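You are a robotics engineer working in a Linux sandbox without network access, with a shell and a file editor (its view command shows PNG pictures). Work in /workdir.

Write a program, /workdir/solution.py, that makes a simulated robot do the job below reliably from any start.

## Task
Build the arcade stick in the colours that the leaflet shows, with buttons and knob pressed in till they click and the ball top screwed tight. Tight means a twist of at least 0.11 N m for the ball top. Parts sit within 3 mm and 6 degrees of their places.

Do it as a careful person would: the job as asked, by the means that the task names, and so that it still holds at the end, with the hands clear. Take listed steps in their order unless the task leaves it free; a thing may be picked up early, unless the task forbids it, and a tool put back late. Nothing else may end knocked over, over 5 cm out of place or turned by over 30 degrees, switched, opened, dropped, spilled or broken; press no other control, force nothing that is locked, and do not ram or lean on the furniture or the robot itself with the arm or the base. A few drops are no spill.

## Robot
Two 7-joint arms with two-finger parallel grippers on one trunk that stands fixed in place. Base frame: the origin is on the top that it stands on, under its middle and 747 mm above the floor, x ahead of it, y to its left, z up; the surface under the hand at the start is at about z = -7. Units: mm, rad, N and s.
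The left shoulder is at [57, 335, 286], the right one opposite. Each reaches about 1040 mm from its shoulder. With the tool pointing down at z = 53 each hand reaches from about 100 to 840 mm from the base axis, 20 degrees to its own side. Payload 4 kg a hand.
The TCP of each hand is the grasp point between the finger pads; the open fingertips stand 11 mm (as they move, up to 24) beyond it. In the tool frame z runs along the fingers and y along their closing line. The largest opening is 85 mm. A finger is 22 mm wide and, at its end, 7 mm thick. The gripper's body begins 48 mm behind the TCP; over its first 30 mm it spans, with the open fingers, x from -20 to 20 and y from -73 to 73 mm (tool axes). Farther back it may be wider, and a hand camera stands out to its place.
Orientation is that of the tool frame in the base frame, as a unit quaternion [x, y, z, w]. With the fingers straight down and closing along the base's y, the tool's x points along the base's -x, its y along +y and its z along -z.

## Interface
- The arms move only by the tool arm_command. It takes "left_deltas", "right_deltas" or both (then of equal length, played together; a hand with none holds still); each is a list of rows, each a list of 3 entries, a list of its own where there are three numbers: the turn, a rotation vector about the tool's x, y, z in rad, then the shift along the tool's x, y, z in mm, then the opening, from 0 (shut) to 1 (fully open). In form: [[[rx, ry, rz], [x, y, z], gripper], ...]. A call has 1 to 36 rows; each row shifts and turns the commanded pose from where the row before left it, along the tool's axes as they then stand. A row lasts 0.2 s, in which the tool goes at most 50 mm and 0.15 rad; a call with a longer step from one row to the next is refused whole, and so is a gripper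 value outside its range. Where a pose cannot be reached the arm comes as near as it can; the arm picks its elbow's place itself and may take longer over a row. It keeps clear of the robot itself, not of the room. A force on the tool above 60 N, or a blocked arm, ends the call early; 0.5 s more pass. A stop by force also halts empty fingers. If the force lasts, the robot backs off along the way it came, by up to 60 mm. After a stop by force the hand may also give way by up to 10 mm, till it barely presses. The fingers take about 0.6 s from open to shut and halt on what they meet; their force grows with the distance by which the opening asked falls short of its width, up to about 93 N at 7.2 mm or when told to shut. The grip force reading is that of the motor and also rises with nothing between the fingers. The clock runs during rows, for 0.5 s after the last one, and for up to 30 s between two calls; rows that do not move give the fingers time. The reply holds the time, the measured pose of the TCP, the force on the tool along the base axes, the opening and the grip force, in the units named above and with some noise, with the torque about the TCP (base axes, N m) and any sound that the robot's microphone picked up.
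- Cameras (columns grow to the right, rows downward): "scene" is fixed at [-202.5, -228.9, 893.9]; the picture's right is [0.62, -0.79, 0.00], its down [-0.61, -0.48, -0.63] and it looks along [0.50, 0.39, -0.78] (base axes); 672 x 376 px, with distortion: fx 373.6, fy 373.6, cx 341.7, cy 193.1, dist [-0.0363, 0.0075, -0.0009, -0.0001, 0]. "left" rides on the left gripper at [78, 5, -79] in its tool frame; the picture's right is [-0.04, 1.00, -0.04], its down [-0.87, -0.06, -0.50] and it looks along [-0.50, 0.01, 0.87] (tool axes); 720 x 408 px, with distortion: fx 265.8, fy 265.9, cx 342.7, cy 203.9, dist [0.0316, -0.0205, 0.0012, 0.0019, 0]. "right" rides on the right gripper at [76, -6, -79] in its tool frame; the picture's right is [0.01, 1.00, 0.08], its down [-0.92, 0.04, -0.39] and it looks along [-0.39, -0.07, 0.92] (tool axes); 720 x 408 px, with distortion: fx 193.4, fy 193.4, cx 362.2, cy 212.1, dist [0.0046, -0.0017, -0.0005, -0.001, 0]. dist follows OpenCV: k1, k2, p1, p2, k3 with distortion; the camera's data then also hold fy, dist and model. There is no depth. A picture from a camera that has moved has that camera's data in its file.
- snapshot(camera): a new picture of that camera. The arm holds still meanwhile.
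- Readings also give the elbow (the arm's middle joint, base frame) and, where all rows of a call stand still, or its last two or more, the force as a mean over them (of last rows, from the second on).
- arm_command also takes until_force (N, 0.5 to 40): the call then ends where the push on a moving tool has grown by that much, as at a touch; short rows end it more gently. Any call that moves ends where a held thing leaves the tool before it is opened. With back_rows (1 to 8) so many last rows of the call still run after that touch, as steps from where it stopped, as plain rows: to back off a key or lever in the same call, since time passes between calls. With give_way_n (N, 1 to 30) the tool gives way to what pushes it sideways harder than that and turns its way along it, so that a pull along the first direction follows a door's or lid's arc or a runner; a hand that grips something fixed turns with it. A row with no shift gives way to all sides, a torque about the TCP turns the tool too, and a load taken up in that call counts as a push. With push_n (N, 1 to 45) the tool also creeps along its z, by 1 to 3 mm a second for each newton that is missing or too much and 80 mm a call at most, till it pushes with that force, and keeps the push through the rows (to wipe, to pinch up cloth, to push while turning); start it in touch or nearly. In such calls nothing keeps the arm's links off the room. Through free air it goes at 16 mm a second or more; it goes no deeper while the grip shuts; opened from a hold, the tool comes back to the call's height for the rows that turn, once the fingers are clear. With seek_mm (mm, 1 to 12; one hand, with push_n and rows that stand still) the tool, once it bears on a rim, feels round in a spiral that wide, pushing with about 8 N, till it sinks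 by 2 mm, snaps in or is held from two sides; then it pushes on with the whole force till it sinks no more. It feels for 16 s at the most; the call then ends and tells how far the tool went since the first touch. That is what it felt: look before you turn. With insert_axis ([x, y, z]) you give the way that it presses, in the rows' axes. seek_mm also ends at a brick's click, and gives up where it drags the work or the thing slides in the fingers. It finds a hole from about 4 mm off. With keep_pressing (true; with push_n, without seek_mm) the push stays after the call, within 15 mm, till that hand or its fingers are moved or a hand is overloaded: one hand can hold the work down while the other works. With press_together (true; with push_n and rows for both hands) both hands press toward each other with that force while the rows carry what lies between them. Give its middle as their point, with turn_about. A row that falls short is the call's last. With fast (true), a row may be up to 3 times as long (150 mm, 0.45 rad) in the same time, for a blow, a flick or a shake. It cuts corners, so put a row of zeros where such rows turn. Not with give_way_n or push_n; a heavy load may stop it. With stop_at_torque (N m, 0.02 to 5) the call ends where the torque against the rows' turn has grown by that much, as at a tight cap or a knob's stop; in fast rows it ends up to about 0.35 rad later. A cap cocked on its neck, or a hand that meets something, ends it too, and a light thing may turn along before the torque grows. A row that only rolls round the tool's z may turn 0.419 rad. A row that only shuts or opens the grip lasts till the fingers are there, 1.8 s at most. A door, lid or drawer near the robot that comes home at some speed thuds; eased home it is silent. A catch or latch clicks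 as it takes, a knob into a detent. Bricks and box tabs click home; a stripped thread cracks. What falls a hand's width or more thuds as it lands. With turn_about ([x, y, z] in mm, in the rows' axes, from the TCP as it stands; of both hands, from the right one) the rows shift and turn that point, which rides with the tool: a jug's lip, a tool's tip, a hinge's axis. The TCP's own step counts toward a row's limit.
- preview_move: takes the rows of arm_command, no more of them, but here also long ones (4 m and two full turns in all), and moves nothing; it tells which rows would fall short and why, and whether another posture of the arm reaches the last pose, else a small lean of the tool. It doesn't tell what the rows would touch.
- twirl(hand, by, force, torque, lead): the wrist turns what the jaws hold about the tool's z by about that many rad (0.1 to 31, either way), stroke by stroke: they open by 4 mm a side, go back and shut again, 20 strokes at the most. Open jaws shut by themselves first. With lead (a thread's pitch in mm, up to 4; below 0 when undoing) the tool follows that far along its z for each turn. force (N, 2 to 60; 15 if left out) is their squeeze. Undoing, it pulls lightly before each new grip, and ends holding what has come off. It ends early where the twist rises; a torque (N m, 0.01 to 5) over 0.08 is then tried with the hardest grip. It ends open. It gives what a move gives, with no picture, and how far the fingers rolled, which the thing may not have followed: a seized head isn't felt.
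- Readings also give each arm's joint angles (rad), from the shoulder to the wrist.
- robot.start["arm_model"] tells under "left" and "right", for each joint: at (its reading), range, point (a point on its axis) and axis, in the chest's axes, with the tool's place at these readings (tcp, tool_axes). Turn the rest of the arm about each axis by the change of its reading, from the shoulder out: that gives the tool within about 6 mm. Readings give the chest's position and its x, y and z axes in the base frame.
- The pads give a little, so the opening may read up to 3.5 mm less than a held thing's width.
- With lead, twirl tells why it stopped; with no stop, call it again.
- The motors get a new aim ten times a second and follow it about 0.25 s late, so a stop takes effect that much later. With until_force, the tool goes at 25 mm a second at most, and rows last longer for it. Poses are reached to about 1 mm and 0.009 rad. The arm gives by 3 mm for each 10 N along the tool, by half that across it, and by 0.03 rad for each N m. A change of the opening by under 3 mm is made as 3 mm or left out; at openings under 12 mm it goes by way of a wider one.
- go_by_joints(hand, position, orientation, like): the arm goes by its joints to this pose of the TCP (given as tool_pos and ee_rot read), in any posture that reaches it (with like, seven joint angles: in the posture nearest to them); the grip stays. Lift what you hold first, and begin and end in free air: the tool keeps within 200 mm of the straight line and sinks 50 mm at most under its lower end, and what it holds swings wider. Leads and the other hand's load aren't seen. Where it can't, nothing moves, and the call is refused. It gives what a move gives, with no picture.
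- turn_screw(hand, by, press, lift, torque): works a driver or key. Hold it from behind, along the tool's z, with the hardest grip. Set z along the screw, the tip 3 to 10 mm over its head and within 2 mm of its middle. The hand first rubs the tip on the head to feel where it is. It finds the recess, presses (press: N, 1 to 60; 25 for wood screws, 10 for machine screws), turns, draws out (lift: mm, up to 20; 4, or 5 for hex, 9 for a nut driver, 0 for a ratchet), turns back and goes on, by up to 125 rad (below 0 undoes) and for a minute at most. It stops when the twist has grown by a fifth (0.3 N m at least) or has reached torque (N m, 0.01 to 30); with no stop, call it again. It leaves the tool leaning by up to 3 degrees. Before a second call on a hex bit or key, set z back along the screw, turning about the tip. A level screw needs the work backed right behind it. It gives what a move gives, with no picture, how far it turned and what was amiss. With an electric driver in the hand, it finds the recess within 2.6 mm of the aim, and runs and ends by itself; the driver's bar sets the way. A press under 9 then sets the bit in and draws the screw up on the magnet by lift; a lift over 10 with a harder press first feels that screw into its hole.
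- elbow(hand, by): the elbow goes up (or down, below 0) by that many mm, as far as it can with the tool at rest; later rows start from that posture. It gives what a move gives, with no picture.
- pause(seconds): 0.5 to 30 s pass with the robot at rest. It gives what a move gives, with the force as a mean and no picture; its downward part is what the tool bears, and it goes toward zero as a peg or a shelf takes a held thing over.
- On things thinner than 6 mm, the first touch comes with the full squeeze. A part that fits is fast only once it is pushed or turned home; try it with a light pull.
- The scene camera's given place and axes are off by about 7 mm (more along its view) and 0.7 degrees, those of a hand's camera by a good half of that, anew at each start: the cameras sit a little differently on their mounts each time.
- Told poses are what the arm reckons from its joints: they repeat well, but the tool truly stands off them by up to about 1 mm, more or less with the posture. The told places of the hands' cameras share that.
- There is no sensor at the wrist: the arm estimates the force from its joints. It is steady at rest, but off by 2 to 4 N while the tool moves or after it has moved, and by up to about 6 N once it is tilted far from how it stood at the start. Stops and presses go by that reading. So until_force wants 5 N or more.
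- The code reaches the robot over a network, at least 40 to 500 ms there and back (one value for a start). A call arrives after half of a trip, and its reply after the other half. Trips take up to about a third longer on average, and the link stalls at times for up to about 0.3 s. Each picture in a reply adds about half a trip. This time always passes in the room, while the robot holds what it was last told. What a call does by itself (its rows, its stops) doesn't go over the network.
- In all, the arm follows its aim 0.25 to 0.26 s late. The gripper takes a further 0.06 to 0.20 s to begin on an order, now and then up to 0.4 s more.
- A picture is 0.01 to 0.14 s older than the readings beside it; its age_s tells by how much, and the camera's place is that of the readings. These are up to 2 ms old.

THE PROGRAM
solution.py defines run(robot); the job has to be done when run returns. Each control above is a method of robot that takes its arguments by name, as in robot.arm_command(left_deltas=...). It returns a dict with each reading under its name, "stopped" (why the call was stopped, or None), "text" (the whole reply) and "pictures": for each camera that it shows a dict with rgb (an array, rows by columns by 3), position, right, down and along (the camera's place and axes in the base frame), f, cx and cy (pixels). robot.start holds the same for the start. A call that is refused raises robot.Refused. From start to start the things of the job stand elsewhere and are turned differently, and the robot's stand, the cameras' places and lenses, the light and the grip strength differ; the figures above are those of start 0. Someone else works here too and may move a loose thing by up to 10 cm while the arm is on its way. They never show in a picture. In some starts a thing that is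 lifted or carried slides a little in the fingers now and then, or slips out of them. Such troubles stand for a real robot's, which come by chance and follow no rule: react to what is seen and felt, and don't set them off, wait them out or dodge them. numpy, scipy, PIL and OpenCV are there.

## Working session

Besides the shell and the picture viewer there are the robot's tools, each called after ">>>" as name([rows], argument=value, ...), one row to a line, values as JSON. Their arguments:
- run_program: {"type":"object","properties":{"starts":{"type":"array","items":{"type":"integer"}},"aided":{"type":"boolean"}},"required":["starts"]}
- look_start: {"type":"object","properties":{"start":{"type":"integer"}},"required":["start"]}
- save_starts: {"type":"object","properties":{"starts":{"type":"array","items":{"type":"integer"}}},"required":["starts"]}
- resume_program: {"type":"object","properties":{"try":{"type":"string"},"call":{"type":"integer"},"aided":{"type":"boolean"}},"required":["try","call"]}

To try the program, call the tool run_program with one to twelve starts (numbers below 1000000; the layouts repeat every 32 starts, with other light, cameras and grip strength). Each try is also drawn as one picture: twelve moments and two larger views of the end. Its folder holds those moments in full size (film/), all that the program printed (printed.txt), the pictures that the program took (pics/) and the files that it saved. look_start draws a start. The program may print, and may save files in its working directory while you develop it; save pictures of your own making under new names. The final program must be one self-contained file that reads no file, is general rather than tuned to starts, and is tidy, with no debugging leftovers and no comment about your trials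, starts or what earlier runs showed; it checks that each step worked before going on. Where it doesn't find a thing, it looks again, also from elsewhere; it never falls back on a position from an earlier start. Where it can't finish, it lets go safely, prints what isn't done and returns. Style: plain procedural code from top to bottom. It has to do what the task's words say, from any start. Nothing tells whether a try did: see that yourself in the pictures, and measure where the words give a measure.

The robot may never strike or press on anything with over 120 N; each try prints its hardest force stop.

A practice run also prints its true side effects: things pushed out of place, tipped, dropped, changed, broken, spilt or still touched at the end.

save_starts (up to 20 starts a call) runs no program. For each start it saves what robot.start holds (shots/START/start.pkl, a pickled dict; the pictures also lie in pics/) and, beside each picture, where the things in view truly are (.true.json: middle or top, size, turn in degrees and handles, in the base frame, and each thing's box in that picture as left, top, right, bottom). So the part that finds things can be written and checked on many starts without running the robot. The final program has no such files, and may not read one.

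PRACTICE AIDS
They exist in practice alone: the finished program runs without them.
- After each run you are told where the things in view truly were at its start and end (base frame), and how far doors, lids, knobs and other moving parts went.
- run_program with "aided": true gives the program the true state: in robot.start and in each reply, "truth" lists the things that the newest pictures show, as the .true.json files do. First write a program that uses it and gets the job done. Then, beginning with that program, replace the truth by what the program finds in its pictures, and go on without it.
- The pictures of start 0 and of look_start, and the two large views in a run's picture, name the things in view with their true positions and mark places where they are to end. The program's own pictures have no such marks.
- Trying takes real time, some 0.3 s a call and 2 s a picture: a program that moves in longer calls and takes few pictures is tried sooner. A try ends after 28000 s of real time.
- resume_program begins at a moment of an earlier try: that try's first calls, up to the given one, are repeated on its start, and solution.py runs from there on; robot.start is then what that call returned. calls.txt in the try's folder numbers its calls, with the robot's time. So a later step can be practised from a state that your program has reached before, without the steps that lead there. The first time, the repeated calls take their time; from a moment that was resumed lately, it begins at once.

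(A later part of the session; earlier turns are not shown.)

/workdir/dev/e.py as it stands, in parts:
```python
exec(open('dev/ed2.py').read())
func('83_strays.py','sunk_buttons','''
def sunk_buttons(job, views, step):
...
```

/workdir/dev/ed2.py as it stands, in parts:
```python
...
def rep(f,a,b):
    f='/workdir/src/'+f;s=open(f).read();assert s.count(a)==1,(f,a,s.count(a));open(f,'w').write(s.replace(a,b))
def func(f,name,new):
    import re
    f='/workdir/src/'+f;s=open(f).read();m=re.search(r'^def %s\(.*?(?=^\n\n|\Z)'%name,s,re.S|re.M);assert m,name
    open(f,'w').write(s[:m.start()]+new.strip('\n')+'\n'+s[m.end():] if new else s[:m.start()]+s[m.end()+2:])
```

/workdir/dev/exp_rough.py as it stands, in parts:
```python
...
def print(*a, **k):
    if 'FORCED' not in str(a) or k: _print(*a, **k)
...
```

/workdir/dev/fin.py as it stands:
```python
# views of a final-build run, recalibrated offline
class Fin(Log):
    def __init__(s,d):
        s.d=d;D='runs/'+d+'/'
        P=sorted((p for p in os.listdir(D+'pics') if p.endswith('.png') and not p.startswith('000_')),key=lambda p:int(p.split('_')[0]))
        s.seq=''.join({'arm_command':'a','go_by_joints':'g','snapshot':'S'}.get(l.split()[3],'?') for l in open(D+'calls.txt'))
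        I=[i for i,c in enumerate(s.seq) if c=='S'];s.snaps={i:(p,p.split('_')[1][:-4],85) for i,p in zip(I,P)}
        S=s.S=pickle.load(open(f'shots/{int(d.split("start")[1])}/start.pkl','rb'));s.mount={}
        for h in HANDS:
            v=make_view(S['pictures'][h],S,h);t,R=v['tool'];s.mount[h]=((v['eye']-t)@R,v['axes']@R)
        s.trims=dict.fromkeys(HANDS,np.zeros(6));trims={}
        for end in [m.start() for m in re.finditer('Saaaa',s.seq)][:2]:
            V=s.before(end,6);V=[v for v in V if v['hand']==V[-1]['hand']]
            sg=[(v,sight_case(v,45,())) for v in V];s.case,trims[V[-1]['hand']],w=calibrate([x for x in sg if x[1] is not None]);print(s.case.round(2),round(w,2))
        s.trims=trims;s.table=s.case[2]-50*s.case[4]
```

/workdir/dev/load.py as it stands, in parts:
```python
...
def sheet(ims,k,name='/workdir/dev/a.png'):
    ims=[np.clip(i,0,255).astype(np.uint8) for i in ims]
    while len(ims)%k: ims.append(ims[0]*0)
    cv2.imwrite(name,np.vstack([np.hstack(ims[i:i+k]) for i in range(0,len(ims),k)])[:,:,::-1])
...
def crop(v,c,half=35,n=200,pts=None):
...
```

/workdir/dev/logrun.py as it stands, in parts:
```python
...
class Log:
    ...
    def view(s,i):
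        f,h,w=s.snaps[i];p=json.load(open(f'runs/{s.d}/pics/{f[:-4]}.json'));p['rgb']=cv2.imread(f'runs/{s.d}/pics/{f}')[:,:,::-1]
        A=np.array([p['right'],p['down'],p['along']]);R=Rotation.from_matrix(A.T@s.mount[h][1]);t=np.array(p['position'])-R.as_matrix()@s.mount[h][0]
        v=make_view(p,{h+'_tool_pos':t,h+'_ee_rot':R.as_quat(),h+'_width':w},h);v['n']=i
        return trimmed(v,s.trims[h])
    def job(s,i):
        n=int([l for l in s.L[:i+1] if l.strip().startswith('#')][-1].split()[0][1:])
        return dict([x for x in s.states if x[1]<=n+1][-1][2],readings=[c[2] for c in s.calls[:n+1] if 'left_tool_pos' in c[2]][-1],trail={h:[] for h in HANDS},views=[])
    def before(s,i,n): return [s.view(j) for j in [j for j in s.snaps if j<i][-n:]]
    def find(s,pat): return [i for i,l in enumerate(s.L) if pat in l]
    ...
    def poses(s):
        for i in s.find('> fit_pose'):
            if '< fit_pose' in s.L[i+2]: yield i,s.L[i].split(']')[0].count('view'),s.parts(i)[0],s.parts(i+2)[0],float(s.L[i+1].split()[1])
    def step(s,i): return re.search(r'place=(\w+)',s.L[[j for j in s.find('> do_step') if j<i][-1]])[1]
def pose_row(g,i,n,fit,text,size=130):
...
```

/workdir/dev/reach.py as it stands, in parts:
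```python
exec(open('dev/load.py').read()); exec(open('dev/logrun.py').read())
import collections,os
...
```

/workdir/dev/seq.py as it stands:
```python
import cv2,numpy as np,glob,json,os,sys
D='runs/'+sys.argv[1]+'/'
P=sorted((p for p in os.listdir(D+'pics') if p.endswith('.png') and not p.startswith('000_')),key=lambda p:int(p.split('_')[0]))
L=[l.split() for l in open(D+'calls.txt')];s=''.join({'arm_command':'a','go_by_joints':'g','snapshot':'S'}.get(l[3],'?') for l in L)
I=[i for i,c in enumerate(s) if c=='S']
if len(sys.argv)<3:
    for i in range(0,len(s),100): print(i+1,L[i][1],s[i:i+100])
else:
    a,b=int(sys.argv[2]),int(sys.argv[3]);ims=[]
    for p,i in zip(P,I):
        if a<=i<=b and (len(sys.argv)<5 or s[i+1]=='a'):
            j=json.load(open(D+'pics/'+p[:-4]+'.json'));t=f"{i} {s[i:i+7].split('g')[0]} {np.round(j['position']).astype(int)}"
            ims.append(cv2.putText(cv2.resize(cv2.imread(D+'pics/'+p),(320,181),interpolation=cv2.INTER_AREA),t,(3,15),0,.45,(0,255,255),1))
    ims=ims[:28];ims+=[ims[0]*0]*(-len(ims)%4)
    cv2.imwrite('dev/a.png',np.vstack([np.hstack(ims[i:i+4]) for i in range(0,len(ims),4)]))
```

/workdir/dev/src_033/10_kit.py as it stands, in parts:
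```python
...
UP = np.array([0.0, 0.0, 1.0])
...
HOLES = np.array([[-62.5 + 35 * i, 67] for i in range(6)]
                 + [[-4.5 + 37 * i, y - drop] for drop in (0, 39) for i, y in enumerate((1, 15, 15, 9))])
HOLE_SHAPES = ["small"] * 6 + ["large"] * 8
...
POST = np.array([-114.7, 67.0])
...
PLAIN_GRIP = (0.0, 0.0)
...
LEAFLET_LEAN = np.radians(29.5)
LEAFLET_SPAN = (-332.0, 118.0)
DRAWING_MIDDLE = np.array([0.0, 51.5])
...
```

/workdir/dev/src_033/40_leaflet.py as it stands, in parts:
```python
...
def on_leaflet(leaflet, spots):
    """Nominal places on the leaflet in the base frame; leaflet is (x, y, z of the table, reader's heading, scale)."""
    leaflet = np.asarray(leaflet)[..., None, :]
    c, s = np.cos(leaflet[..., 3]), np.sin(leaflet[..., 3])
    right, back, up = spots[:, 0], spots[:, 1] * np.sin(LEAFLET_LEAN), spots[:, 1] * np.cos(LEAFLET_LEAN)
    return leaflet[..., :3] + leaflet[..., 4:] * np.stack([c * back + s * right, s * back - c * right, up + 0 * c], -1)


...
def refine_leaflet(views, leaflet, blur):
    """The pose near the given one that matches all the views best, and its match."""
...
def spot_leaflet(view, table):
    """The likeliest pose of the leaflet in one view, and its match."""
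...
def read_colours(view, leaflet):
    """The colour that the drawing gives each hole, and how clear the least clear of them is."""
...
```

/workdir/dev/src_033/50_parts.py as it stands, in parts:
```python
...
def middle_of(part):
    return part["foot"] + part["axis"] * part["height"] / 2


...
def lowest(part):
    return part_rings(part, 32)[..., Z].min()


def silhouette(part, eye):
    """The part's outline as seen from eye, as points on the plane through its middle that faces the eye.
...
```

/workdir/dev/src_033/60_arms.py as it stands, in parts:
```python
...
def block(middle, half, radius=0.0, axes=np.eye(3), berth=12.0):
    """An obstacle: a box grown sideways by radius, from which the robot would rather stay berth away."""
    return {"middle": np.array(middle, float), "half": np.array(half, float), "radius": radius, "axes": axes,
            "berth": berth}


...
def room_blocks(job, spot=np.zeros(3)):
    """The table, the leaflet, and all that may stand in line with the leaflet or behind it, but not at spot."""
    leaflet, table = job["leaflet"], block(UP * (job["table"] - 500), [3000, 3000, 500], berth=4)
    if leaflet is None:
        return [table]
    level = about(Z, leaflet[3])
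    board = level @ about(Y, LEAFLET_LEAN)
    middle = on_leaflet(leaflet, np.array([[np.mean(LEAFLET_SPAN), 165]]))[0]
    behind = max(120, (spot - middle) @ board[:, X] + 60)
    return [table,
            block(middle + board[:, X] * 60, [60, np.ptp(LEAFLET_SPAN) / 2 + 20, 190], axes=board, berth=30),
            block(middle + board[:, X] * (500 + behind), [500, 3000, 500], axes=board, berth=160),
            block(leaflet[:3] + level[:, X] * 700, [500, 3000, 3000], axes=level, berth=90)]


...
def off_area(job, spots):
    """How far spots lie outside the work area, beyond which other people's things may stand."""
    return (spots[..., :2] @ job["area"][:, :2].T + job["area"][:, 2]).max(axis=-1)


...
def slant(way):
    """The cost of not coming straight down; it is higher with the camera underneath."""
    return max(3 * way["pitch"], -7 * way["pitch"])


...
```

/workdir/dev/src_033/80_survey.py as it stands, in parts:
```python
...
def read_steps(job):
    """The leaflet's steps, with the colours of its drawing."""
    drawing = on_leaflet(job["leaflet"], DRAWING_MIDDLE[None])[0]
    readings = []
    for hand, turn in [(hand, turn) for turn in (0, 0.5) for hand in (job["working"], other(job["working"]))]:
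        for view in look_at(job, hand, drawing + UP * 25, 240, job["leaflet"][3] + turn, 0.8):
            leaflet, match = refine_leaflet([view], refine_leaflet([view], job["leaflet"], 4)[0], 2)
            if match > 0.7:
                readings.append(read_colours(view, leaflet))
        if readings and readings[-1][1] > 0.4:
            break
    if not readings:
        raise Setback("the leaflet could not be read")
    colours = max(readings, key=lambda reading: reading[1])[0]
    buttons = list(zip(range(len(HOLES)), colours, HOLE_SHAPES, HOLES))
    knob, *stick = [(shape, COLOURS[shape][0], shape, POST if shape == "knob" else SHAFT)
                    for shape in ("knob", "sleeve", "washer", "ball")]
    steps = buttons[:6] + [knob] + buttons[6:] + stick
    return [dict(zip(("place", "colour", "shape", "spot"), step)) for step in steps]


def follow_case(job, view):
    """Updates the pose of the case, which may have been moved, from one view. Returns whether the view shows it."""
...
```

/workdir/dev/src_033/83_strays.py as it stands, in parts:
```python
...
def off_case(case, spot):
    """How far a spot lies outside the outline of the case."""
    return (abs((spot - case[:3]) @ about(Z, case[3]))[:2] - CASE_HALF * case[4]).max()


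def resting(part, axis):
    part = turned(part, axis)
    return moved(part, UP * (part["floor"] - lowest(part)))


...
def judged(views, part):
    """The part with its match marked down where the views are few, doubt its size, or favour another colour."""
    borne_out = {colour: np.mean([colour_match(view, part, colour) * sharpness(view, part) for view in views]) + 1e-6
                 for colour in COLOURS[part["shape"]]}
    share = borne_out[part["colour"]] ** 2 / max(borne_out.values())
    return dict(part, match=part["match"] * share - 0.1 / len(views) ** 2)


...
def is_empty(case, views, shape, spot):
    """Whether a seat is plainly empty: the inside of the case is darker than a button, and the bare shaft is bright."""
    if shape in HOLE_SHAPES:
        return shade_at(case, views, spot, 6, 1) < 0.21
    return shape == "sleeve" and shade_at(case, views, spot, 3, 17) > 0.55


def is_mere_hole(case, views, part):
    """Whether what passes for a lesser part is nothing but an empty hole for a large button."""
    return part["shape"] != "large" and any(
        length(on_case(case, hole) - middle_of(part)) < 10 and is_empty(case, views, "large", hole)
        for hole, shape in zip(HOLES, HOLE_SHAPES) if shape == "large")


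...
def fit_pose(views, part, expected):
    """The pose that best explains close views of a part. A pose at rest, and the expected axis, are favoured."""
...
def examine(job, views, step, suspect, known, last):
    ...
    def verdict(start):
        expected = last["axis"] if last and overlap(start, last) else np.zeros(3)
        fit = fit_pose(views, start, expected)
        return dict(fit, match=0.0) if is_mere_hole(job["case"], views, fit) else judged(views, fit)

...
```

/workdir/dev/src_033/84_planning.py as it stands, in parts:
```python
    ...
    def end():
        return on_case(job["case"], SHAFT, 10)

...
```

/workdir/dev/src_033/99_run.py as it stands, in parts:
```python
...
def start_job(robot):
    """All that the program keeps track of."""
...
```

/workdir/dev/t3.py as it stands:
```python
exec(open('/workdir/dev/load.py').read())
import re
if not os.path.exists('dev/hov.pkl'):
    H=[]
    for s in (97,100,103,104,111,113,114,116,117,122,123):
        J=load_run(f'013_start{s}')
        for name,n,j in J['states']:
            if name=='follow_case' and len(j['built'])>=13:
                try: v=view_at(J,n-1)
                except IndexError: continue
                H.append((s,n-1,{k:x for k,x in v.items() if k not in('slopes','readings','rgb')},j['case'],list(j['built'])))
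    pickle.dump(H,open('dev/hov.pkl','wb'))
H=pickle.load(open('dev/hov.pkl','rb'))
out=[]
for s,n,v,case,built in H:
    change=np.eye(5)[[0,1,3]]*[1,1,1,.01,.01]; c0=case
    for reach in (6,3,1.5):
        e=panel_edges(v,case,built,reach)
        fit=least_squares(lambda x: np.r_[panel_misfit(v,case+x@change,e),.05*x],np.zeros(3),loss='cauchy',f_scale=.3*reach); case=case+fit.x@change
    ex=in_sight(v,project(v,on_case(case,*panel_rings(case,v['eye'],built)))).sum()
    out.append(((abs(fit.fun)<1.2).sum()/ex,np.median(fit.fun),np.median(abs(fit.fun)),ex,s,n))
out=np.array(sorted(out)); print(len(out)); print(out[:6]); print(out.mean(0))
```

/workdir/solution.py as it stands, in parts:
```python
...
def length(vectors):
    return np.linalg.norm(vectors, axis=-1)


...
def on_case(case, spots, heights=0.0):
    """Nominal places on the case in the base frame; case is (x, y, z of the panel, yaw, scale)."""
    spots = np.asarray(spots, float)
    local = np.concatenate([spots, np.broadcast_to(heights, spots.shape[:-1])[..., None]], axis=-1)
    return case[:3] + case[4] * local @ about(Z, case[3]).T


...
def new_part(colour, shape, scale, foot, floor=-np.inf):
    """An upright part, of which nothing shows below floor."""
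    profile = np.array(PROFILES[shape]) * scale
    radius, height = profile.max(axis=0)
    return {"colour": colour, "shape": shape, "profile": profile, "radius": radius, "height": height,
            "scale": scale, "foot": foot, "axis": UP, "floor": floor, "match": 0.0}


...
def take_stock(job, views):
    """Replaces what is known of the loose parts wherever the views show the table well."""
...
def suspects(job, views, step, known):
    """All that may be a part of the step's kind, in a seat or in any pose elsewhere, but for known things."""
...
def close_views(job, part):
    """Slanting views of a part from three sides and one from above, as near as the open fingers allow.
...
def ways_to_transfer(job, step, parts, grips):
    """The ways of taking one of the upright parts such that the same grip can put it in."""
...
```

View /workdir/dev/a.png

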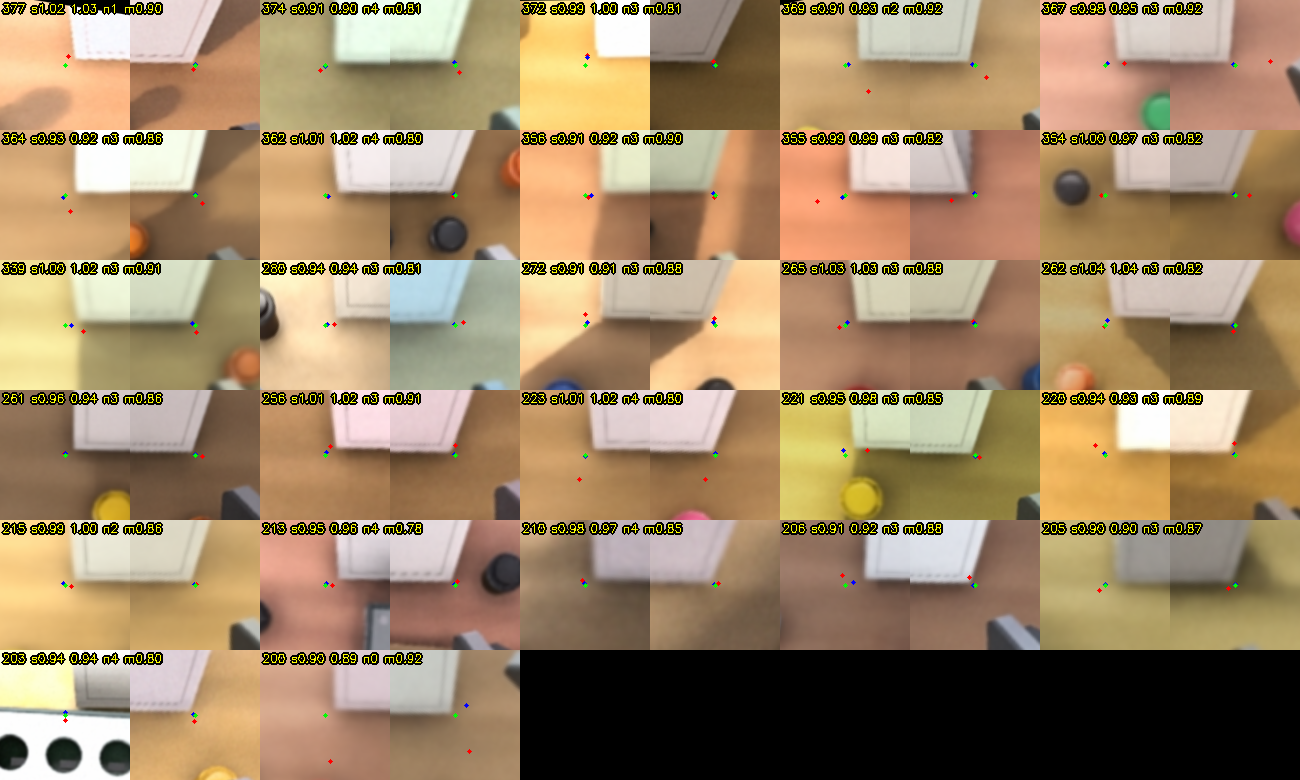

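```bash
cd /workdir; cat > dev/t2.py <<'E'
exec(open('dev/ed2.py').read())
rep('80_survey.py','''    """The leaflet's steps, with the colours of its drawing."""
''','''    """The leaflet's steps, with the colours of its drawing. The close view also tells exactly where it stands."""
''')
rep('80_survey.py','''            leaflet, match = refine_leaflet([view], refine_leaflet([view], job["leaflet"], 4)[0], 2)
            if match > 0.7:
                readings.append(read_colours(view, leaflet))
''','''            leaflet = np.r_[job["leaflet"][:2], job["table"], job["leaflet"][3:]]
            for blur in (4, 4, 2, 2):
                leaflet, match = refine_leaflet([view], leaflet, blur)
            if match > 0.7:
                readings.append((*read_colours(view, leaflet), leaflet))
''')
rep('80_survey.py','''    colours = max(readings, key=lambda reading: reading[1])[0]
''','''    colours, _, job["leaflet"] = max(readings, key=lambda reading: reading[1])
''')
rep('60_arms.py','''    return [table,
            block(middle + board[:, X] * 60, [60, np.ptp(LEAFLET_SPAN) / 2 + 20, 190], axes=board, berth=30),
''','''    half_width = leaflet[4] * np.ptp(LEAFLET_SPAN) / 2 + (10 if job["steps"] else 30)
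    return [table,
            block(middle + board[:, X] * 60, [60, half_width, 190], axes=board, berth=30),
''')
rep('10_kit.py','LEAFLET_SPAN = (-332.0, 118.0)','LEAFLET_SPAN = (-328.0, 118.0)')
E
python3 dev/t2.py; sed -n '/^def read_colours/,/^$/p' src/40_leaflet.py | tail -4
cat > dev/t1.py <<'E'
exec(open('dev/load.py').read()); exec(open('dev/logrun.py').read()); exec(open('dev/fin.py').read())
res=pickle.load(open('dev/leaf.pkl','rb'));out=[]
for d in sorted(glob.glob('runs/03[12]_start*')+glob.glob('runs/02[56]_start*')):
    g=Log(d[5:]);i=g.find('> do_step')[0];job=g.job(i);v=g.before(i,1)[0];L=np.r_[job['leaflet'][:2],job['table'],job['leaflet'][3:]]
    for b in (4,4,2,2): L,m=refine_leaflet([v],L,b)
    c,q=read_colours(v,L);old=[s['colour'] for s in job['steps'] if s['shape'] in HOLE_SHAPES]
    E=np.array([[-328.,0],[118,0]]);out.append((m,q,list(c)==old,length(on_leaflet(L,E)-on_leaflet(res[d],E)).max() if d in res else 0))
out=np.array(out);print(len(out),out.min(axis=0),out.max(axis=0))
g=Fin('034_start398');job=pickle.load(open('dev/job398.pkl','rb'));k=new_part('grey','knob',g.case[4],np.array([528,218,g.table]),g.table)
v=g.view(63);L=np.r_[job['leaflet'][:2],job['table'],job['leaflet'][3:]]
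for b in (4,4,2,2): L,m=refine_leaflet([v],L,b)
step=dict(place='knob',colour='grey',shape='knob',spot=POST);job.update(leaflet=L,steps=[step]);print(L,m)
ends=on_leaflet(L,np.array([[LEAFLET_SPAN[0]-150,0],[LEAFLET_SPAN[1]+150,0]]));job['area']=ConvexHull(np.array([*ends,*(ends*[0,1,1])])[:,:2]).equations
V=[g.view(i) for i in (191,193,195)];take_stock(job,V)
print([(p['foot'].round(),round(p['match'],2)) for p in suspects(job,V,step,[])][:3])
W=sorted(ways_to_transfer(job,step,[k],[PLAIN_GRIP]),key=lambda w:w['cost']+slant(w));print(len(W),[(w['hand'],float(round(w['cost'],1)),round(np.degrees(w['pitch'])),round(np.degrees(w['heading']))) for w in W[:4]])
def try_ways(job,ways,s=slant):
    w=min(ways,key=lambda w:w['cost']+s(w),default=None);print(len(ways),w and (w['offset'],w['sight']));return w
look=lambda *a:None
close_views(job,k)
E
timeout 560 python3 dev/t1.py
```

```text
    def inks(spot, radius):
        spots = DRAWING_MIDDLE + DRAWING_SCALE * (spot + radius * circle(12))
        return sample(view["rgb"], project(view, on_leaflet(leaflet, spots)))

42 [0.89 0.73 1.   0.  ] [0.93 0.98 1.   6.2 ]
[227.38 -22.3   48.3    2.97   0.99] 0.14
[228.71 -22.22  46.72   2.97   0.99] 0.15Traceback (most recent call last):
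  File "/workdir/dev/t1.py", line 10, in <module>
    v=g.view(63);L=np.r_[job['leaflet'][:2],job['table'],job['leaflet'][3:]]
  File "<string>", line 30, in view
KeyError: 63
```

```bash
cd /workdir; python3 dev/seq.py 034_start401; python3 dev/seq.py 034_start401 335 800 a
```

```text
1 14.8 ggggSgSgSgSgSgSgggSgSgSgSgSgSgSgSgSgSgSaaaagggggSgSggSgSggSgSgSaaaagSggSaaaagSaaaaagSaaaagSaaaagSaaa
101 271.6 agggggSaaaagSaaaagSaaaaagSaaaagSaaaagSaaaagSaaaagSaaaagSaaaagSaaaagSaaaagSaaaaagSaaaaggSaaaaggSaaaag
201 526.1 SaaaagSaaaaggSaaaagSaaaagggggSaaaaaagSgSggSggSgSgSgSgSgSgSgSggSgSgSgSggSgSgSgSgSgSgggSgSgSgSgggggSgg
301 851.0 gggSggSggSgggSggSggSggSgSgSgSgSgSgSgggSgSgSgSgSggSggSggSggSgSggSgggSgSaaaagSaaaagSaaaagSaaaagSaaaaag
401 1138.5 SaaaagSaaaagSaaaagSaaaagggggSaaaaggSaaaaggggggSaaaagggggSaaaaggSaaaagggggSaaaaaaagSggSgggSgSggSgSgSg
501 1401.6 SgggggggSaaaaaagSgSgSgSgSgSgSgSaaaaaagSgSgSgSgSgSgSgSaaaaaagSgSgSgSgSgSgSgSaaaaaagSgSgSgSgSgSgSgSggS
601 1884.2 gSggSgSgSgSgSgSgSgSggSgSgSgSgSgSgSgggSgSgSgSgSgSgSgSggSggSggSgSgSgSgSgSgggSgSgSgSgSgSgSggSgSggSggSgg
701 2242.4 SgSggSggggaaaagggggSaaaagggggggSaaaagggggSaaaaggSaaaaagggggSaaaagSaaaagSaaaagSgSgSaaaagSaaaagSaaagSg
801 2511.4 SgSaaaagSaaaagSgSgSa??aaaaaaaaaaaaagggg
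```

View /workdir/dev/a.png

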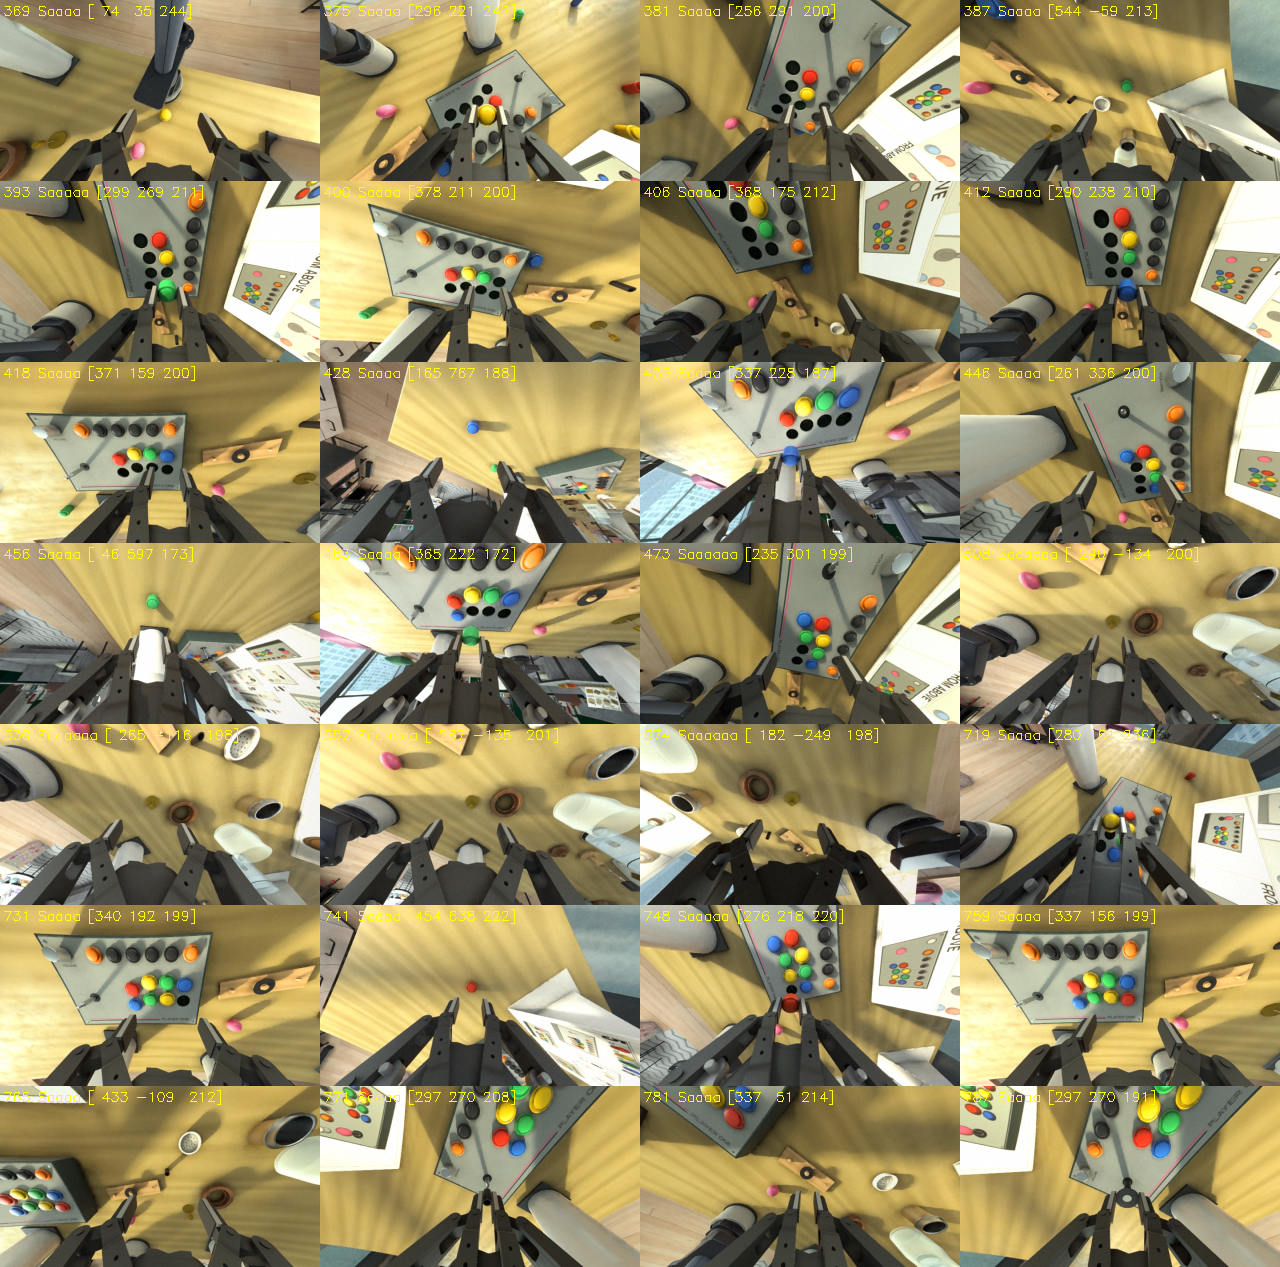

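```bash
cd /workdir; cat > dev/t1.py <<'E'
exec(open('dev/load.py').read()); exec(open('dev/logrun.py').read()); exec(open('dev/fin.py').read())
def setup(d,built,steps):
    g=Fin(d)
    class R: start=g.S
    job=start_job(R);L=max([spot_leaflet(v,job['table']) for v in job['views']],key=lambda f:f[1])[0];L0=L.copy()
    v=g.view(g.seq.index('S',[m.end() for m in re.finditer('Saaaa',g.seq)][1]));L[2]=g.table
    for b in (4,4,2,2): L,m=refine_leaflet([v],L,b)
    job.update(leaflet=L,steps=steps,case=g.case,table=g.table,working='left',built=built);print(L0,L,m)
    ends=on_leaflet(L,np.array([[LEAFLET_SPAN[0]-150,0],[LEAFLET_SPAN[1]+150,0]]));job['area']=ConvexHull(np.array([*ends,*(ends*[0,1,1])])[:,:2]).equations
    return g,job
def try_ways(job,ways,s=slant):
    w=min(ways,key=lambda w:w['cost']+s(w),default=None);print('  ',len(ways),w and (w['offset'],w['sight']));return w
look=lambda *a:None
def check(g,job,step,V):
    for v in V: follow_case(job,v)
    take_stock(job,V);S=suspects(job,V,step,[]);print([(p['foot'].round(),float(round(p['match'],2))) for p in S][:3]);k=resting(S[0],UP)
    W=sorted(ways_to_transfer(job,step,[k],[PLAIN_GRIP]),key=lambda w:w['cost']+slant(w));print(len(W),[(w['hand'],float(round(w['cost'],1)),round(np.degrees(w['pitch'])),round(np.degrees(w['heading']))) for w in W[:4]])
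    close_views(job,k)
step=dict(place='knob',colour='grey',shape='knob',spot=POST);g,job=setup('034_start398',list(range(6)),[step]);check(g,job,step,[g.view(i) for i in (191,193,195)])
step=dict(place=12,colour='yellow',shape='large',spot=HOLES[12]);g,job=setup('034_start401',list(range(7))+['knob'],[step]);V=g.before(247,4);print([v['n'] for v in V]);check(g,job,step,V[-3:])
rows=[np.hstack([cv2.resize(v['rgb'].astype(np.uint8),(400,227)) for v in g.before(247,5)[:4]])];R=[]
for i in (507,529,551,573):
    C=g.before(i,4);S=suspects(job,C,step,[]);f=fit_pose(C,S[0],np.zeros(3));j=judged(C,f)
    print(i,f['foot'],f['axis'],round(f['match'],2),round(j['match'],2),'low',round(lowest(f)-job['table'],1),'off',off_area(job,f['foot']).round())
    R.append(np.hstack([crop(v,middle_of(f),40,200,silhouette(f,v['eye'])) for v in C]))
sheet(rows+[np.hstack(R[:2]),np.hstack(R[2:])],1)
E
timeout 560 python3 dev/t1.py
```

```text
[227.38 -22.3   48.3    2.97   0.99] 0.14
[228.71 -22.22  46.72   2.97   0.99] 0.15
[ 473.43 -115.99   -5.     -0.05    0.91] [ 479.86 -114.63   -2.91   -0.04    0.9 ] 0.9219327464355637
[(array([529., 220.,  -1.]), 0.95)]
59 [('left', 3.0, 0, 470), ('left', 2.2, 16, 260), ('left', 2.1, -8, 470), ('left', 3.1, 0, 485)]
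   334 (array([-11.83,   0.  ,  84.17]), array([ 56.1 ,   0.2 , 177.84]))
   157 (array([-17.29,  29.94,  77.65]), array([-71.08, 122.71, 121.09]))
   136 (array([-37.39, -37.39, 118.76]), array([-113.08, -113.36,  162.2 ]))
   118 (array([ 6.06, 22.63, 81.71]), array([ -7.78, -29.8 , 183.91]))
[280.99 254.8   40.96  -1.45   0.93] 0.17
[281.4  254.49  40.61  -1.45   0.93] 0.17
[474.92 162.66  -5.     0.07   0.92] [476.04 158.59  -5.71   0.09   0.93] 0.8394827615160066
[237, 239, 242, 245]
[(array([472., 493.,  -6.]), 0.91)]
17 [('left', 3.2, -8, 109), ('left', 3.4, 16, -71), ('left', 3.2, 24, -71), ('left', 3.3, 24, -86)]
   244 (array([-11.43,  -3.06,  84.17]), array([ 53.58,  10.84, 173.94]))
   150 (array([-17.29,  29.94,  77.65]), array([-66.28, 121.6 , 118.6 ]))
   129 (array([-26.44, -45.79, 118.76]), array([ -81.32, -134.05,  159.71]))
   117 (array([-31.85,  31.85,  72.08]), array([-17.18,  12.38, 181.1 ]))
507 [277.28 -14.55  23.09] [ 0.7   0.12 -0.71] 0.51 0.2 low 3.3 off -75.0
529 [ 438.02 -186.34   22.14] [-0.54 -0.45 -0.71] 0.21 0.11 low 2.3 off 96.0
551 [279.23 -16.45  20.43] [ 0.54  0.45 -0.71] 0.65 0.22 low 0.6 off -74.0
573 [279.06 -16.51  20.29] [ 0.54  0.45 -0.71] 0.63 0.2 low 0.5 off -73.0
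```

View /workdir/dev/a.png

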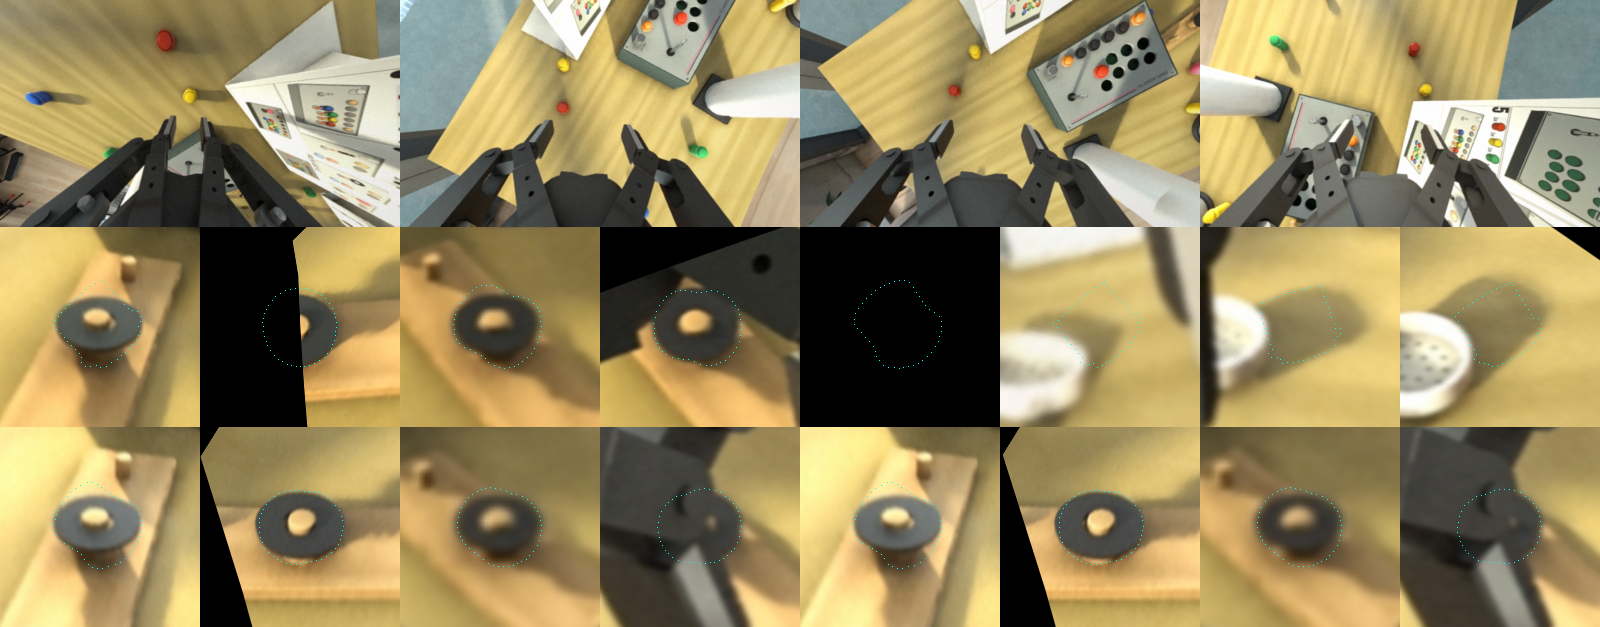

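```bash
cd /workdir; sed -n '1,10p' dev/t1.py > dev/t3.py; cat >> dev/t3.py <<'E'
step=dict(place=12,colour='yellow',shape='large',spot=HOLES[12]);g,job=setup('034_start401',list(range(12))+['knob'],[step]);job['area']=np.zeros((1,3));R=[]
for i in (507,529,551,573):
    C=g.before(i,4);S=[s for s in suspects(job,g.before(i,7)[:3],step,[]) if length(s['foot'][:2]-[225,-195])<50]
    if not S: continue
    f=fit_pose(C,S[0],np.zeros(3));j=judged(C,f)
    print(i,round(S[0]['match'],2),f['foot'],f['axis'],round(f['match'],2),round(j['match'],2),'low',round(lowest(f)-job['table'],1))
    R.append(np.hstack([crop(v,middle_of(f),40,160,silhouette(f,v['eye'])) for v in C]))
sheet(R,2)
rows=[]
for d in sorted(glob.glob('runs/03[12]_start*')+glob.glob('runs/02[0-69]_start*')):
    try: g=Log(d[5:]);P=list(g.poses())
    except Exception as e: continue
    for i,n,s,f,m in P:
        if m<0.4: continue
        job=g.job(i)
        if off_case(job['case'],middle_of(f))>6: rows.append((round(lowest(f)-job['table'],1),d[5:],i,f['colour'],f['shape'],m,n))
rows.sort();print(len(rows));[print(*r) for r in rows[:22]]
E
timeout 560 python3 dev/t3.py
```

```text
[280.99 254.8   40.96  -1.45   0.93] 0.17
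[281.4  254.49  40.61  -1.45   0.93] 0.17
[474.92 162.66  -5.     0.07   0.92] [476.04 158.59  -5.71   0.09   0.93] 0.8394827615160066
529 0.6 [ 219.16 -191.18  -16.81] [0.26 0.46 0.85] 0.77 0.58 low -18.1
551 0.62 [ 217.78 -189.22  -17.54] [0.41 0.34 0.85] 0.79 0.58 low -18.8
573 0.61 [ 227.01 -178.66    0.69] [-0.35 -0.61 -0.71] 0.75 0.56 low -19.1
236
-18.7 031_start377 1337 yellow large 0.42 4
-18.6 031_start377 1021 yellow large 0.44 4
-18.0 031_start377 1554 yellow large 0.41 4
-17.2 031_start377 1214 yellow large 0.43 4
-14.4 020_start42 430 orange small 0.46 4
-14.4 024_start42 378 orange small 0.48 4
-6.0 020_start46 1874 black washer 0.79 4
-4.0 020_start46 2067 black washer 0.85 4
-2.4 020_start46 1799 black washer 0.79 4
-2.0 020_start46 2260 black washer 0.87 4
-2.0 025_start200 732 black sleeve 0.95 4
-1.9 020_start40 1541 pink ball 0.8 4
-1.7 020_start46 1237 green large 0.75 4
-1.5 020_start43 979 black sleeve 0.96 4
-1.5 020_start46 2333 black washer 0.88 4
-1.5 031_start374 762 black washer 0.91 4
-1.5 031_start377 724 yellow large 0.9 4
-1.5 032_start355 1836 black sleeve 0.96 4
-1.4 032_start355 1715 black sleeve 0.79 4
-1.4 032_start355 1784 black sleeve 0.9 4
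-1.2 020_start46 1669 black washer 0.91 4
-1.2 020_start48 1050 black sleeve 0.95 4
```

View /workdir/dev/a.png

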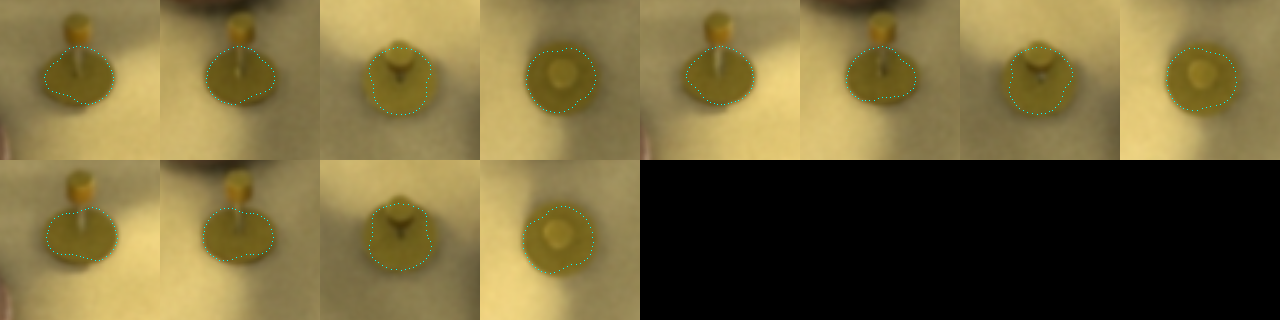

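```bash
cd /workdir; cat > dev/t2.py <<'E'
exec(open('dev/ed2.py').read())
func('83_strays.py','is_mere_hole','''
def is_illusion(job, views, part):
    """Whether what passes for a part must be something flat on the table, or an empty hole for a larger button."""
    case = job["case"]
    holes = [hole for hole, shape in zip(HOLES, HOLE_SHAPES)
             if shape == "large" and shape != part["shape"] and length(on_case(case, hole) - middle_of(part)) < 10]
    return lowest(part) < job["table"] - 9 or any(is_empty(case, views, "large", hole) for hole in holes)
''')
rep('83_strays.py','is_mere_hole(job["case"], views, fit)','is_illusion(job, views, fit)')
E
python3 dev/t2.py; rm -rf dev/src_035; cp -r src dev/src_035; dev/build.sh final; cp solution.py dev/final_035.py; awk 'length>120' solution.py; diff dev/final_033.py solution.py
```

```text
1871 solution.py
75c75
< LEAFLET_SPAN = (-332.0, 118.0)
---
> LEAFLET_SPAN = (-328.0, 118.0)
728a729
>     half_width = leaflet[4] * np.ptp(LEAFLET_SPAN) / 2 + (10 if job["steps"] else 30)
730c731
<             block(middle + board[:, X] * 60, [60, np.ptp(LEAFLET_SPAN) / 2 + 20, 190], axes=board, berth=30),
---
>             block(middle + board[:, X] * 60, [60, half_width, 190], axes=board, berth=30),
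1070c1071
<     """The leaflet's steps, with the colours of its drawing."""
---
>     """The leaflet's steps, with the colours of its drawing. The close view also tells exactly where it stands."""
1075c1076,1078
<             leaflet, match = refine_leaflet([view], refine_leaflet([view], job["leaflet"], 4)[0], 2)
---
>             leaflet = np.r_[job["leaflet"][:2], job["table"], job["leaflet"][3:]]
>             for blur in (4, 4, 2, 2):
>                 leaflet, match = refine_leaflet([view], leaflet, blur)
1077c1080
<                 readings.append(read_colours(view, leaflet))
---
>                 readings.append((*read_colours(view, leaflet), leaflet))
1082c1085
<     colours = max(readings, key=lambda reading: reading[1])[0]
---
>     colours, _, job["leaflet"] = max(readings, key=lambda reading: reading[1])
1252,1256c1255,1260
< def is_mere_hole(case, views, part):
<     """Whether what passes for a lesser part is nothing but an empty hole for a large button."""
<     return part["shape"] != "large" and any(
<         length(on_case(case, hole) - middle_of(part)) < 10 and is_empty(case, views, "large", hole)
<         for hole, shape in zip(HOLES, HOLE_SHAPES) if shape == "large")
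---
> def is_illusion(job, views, part):
>     """Whether what passes for a part must be something flat on the table, or an empty hole for a larger button."""
>     case = job["case"]
>     holes = [hole for hole, shape in zip(HOLES, HOLE_SHAPES)
>              if shape == "large" and shape != part["shape"] and length(on_case(case, hole) - middle_of(part)) < 10]
>     return lowest(part) < job["table"] - 9 or any(is_empty(case, views, "large", hole) for hole in holes)
1393c1397
<         return dict(fit, match=0.0) if is_mere_hole(job["case"], views, fit) else judged(views, fit)
---
>         return dict(fit, match=0.0) if is_illusion(job, views, fit) else judged(views, fit)
```

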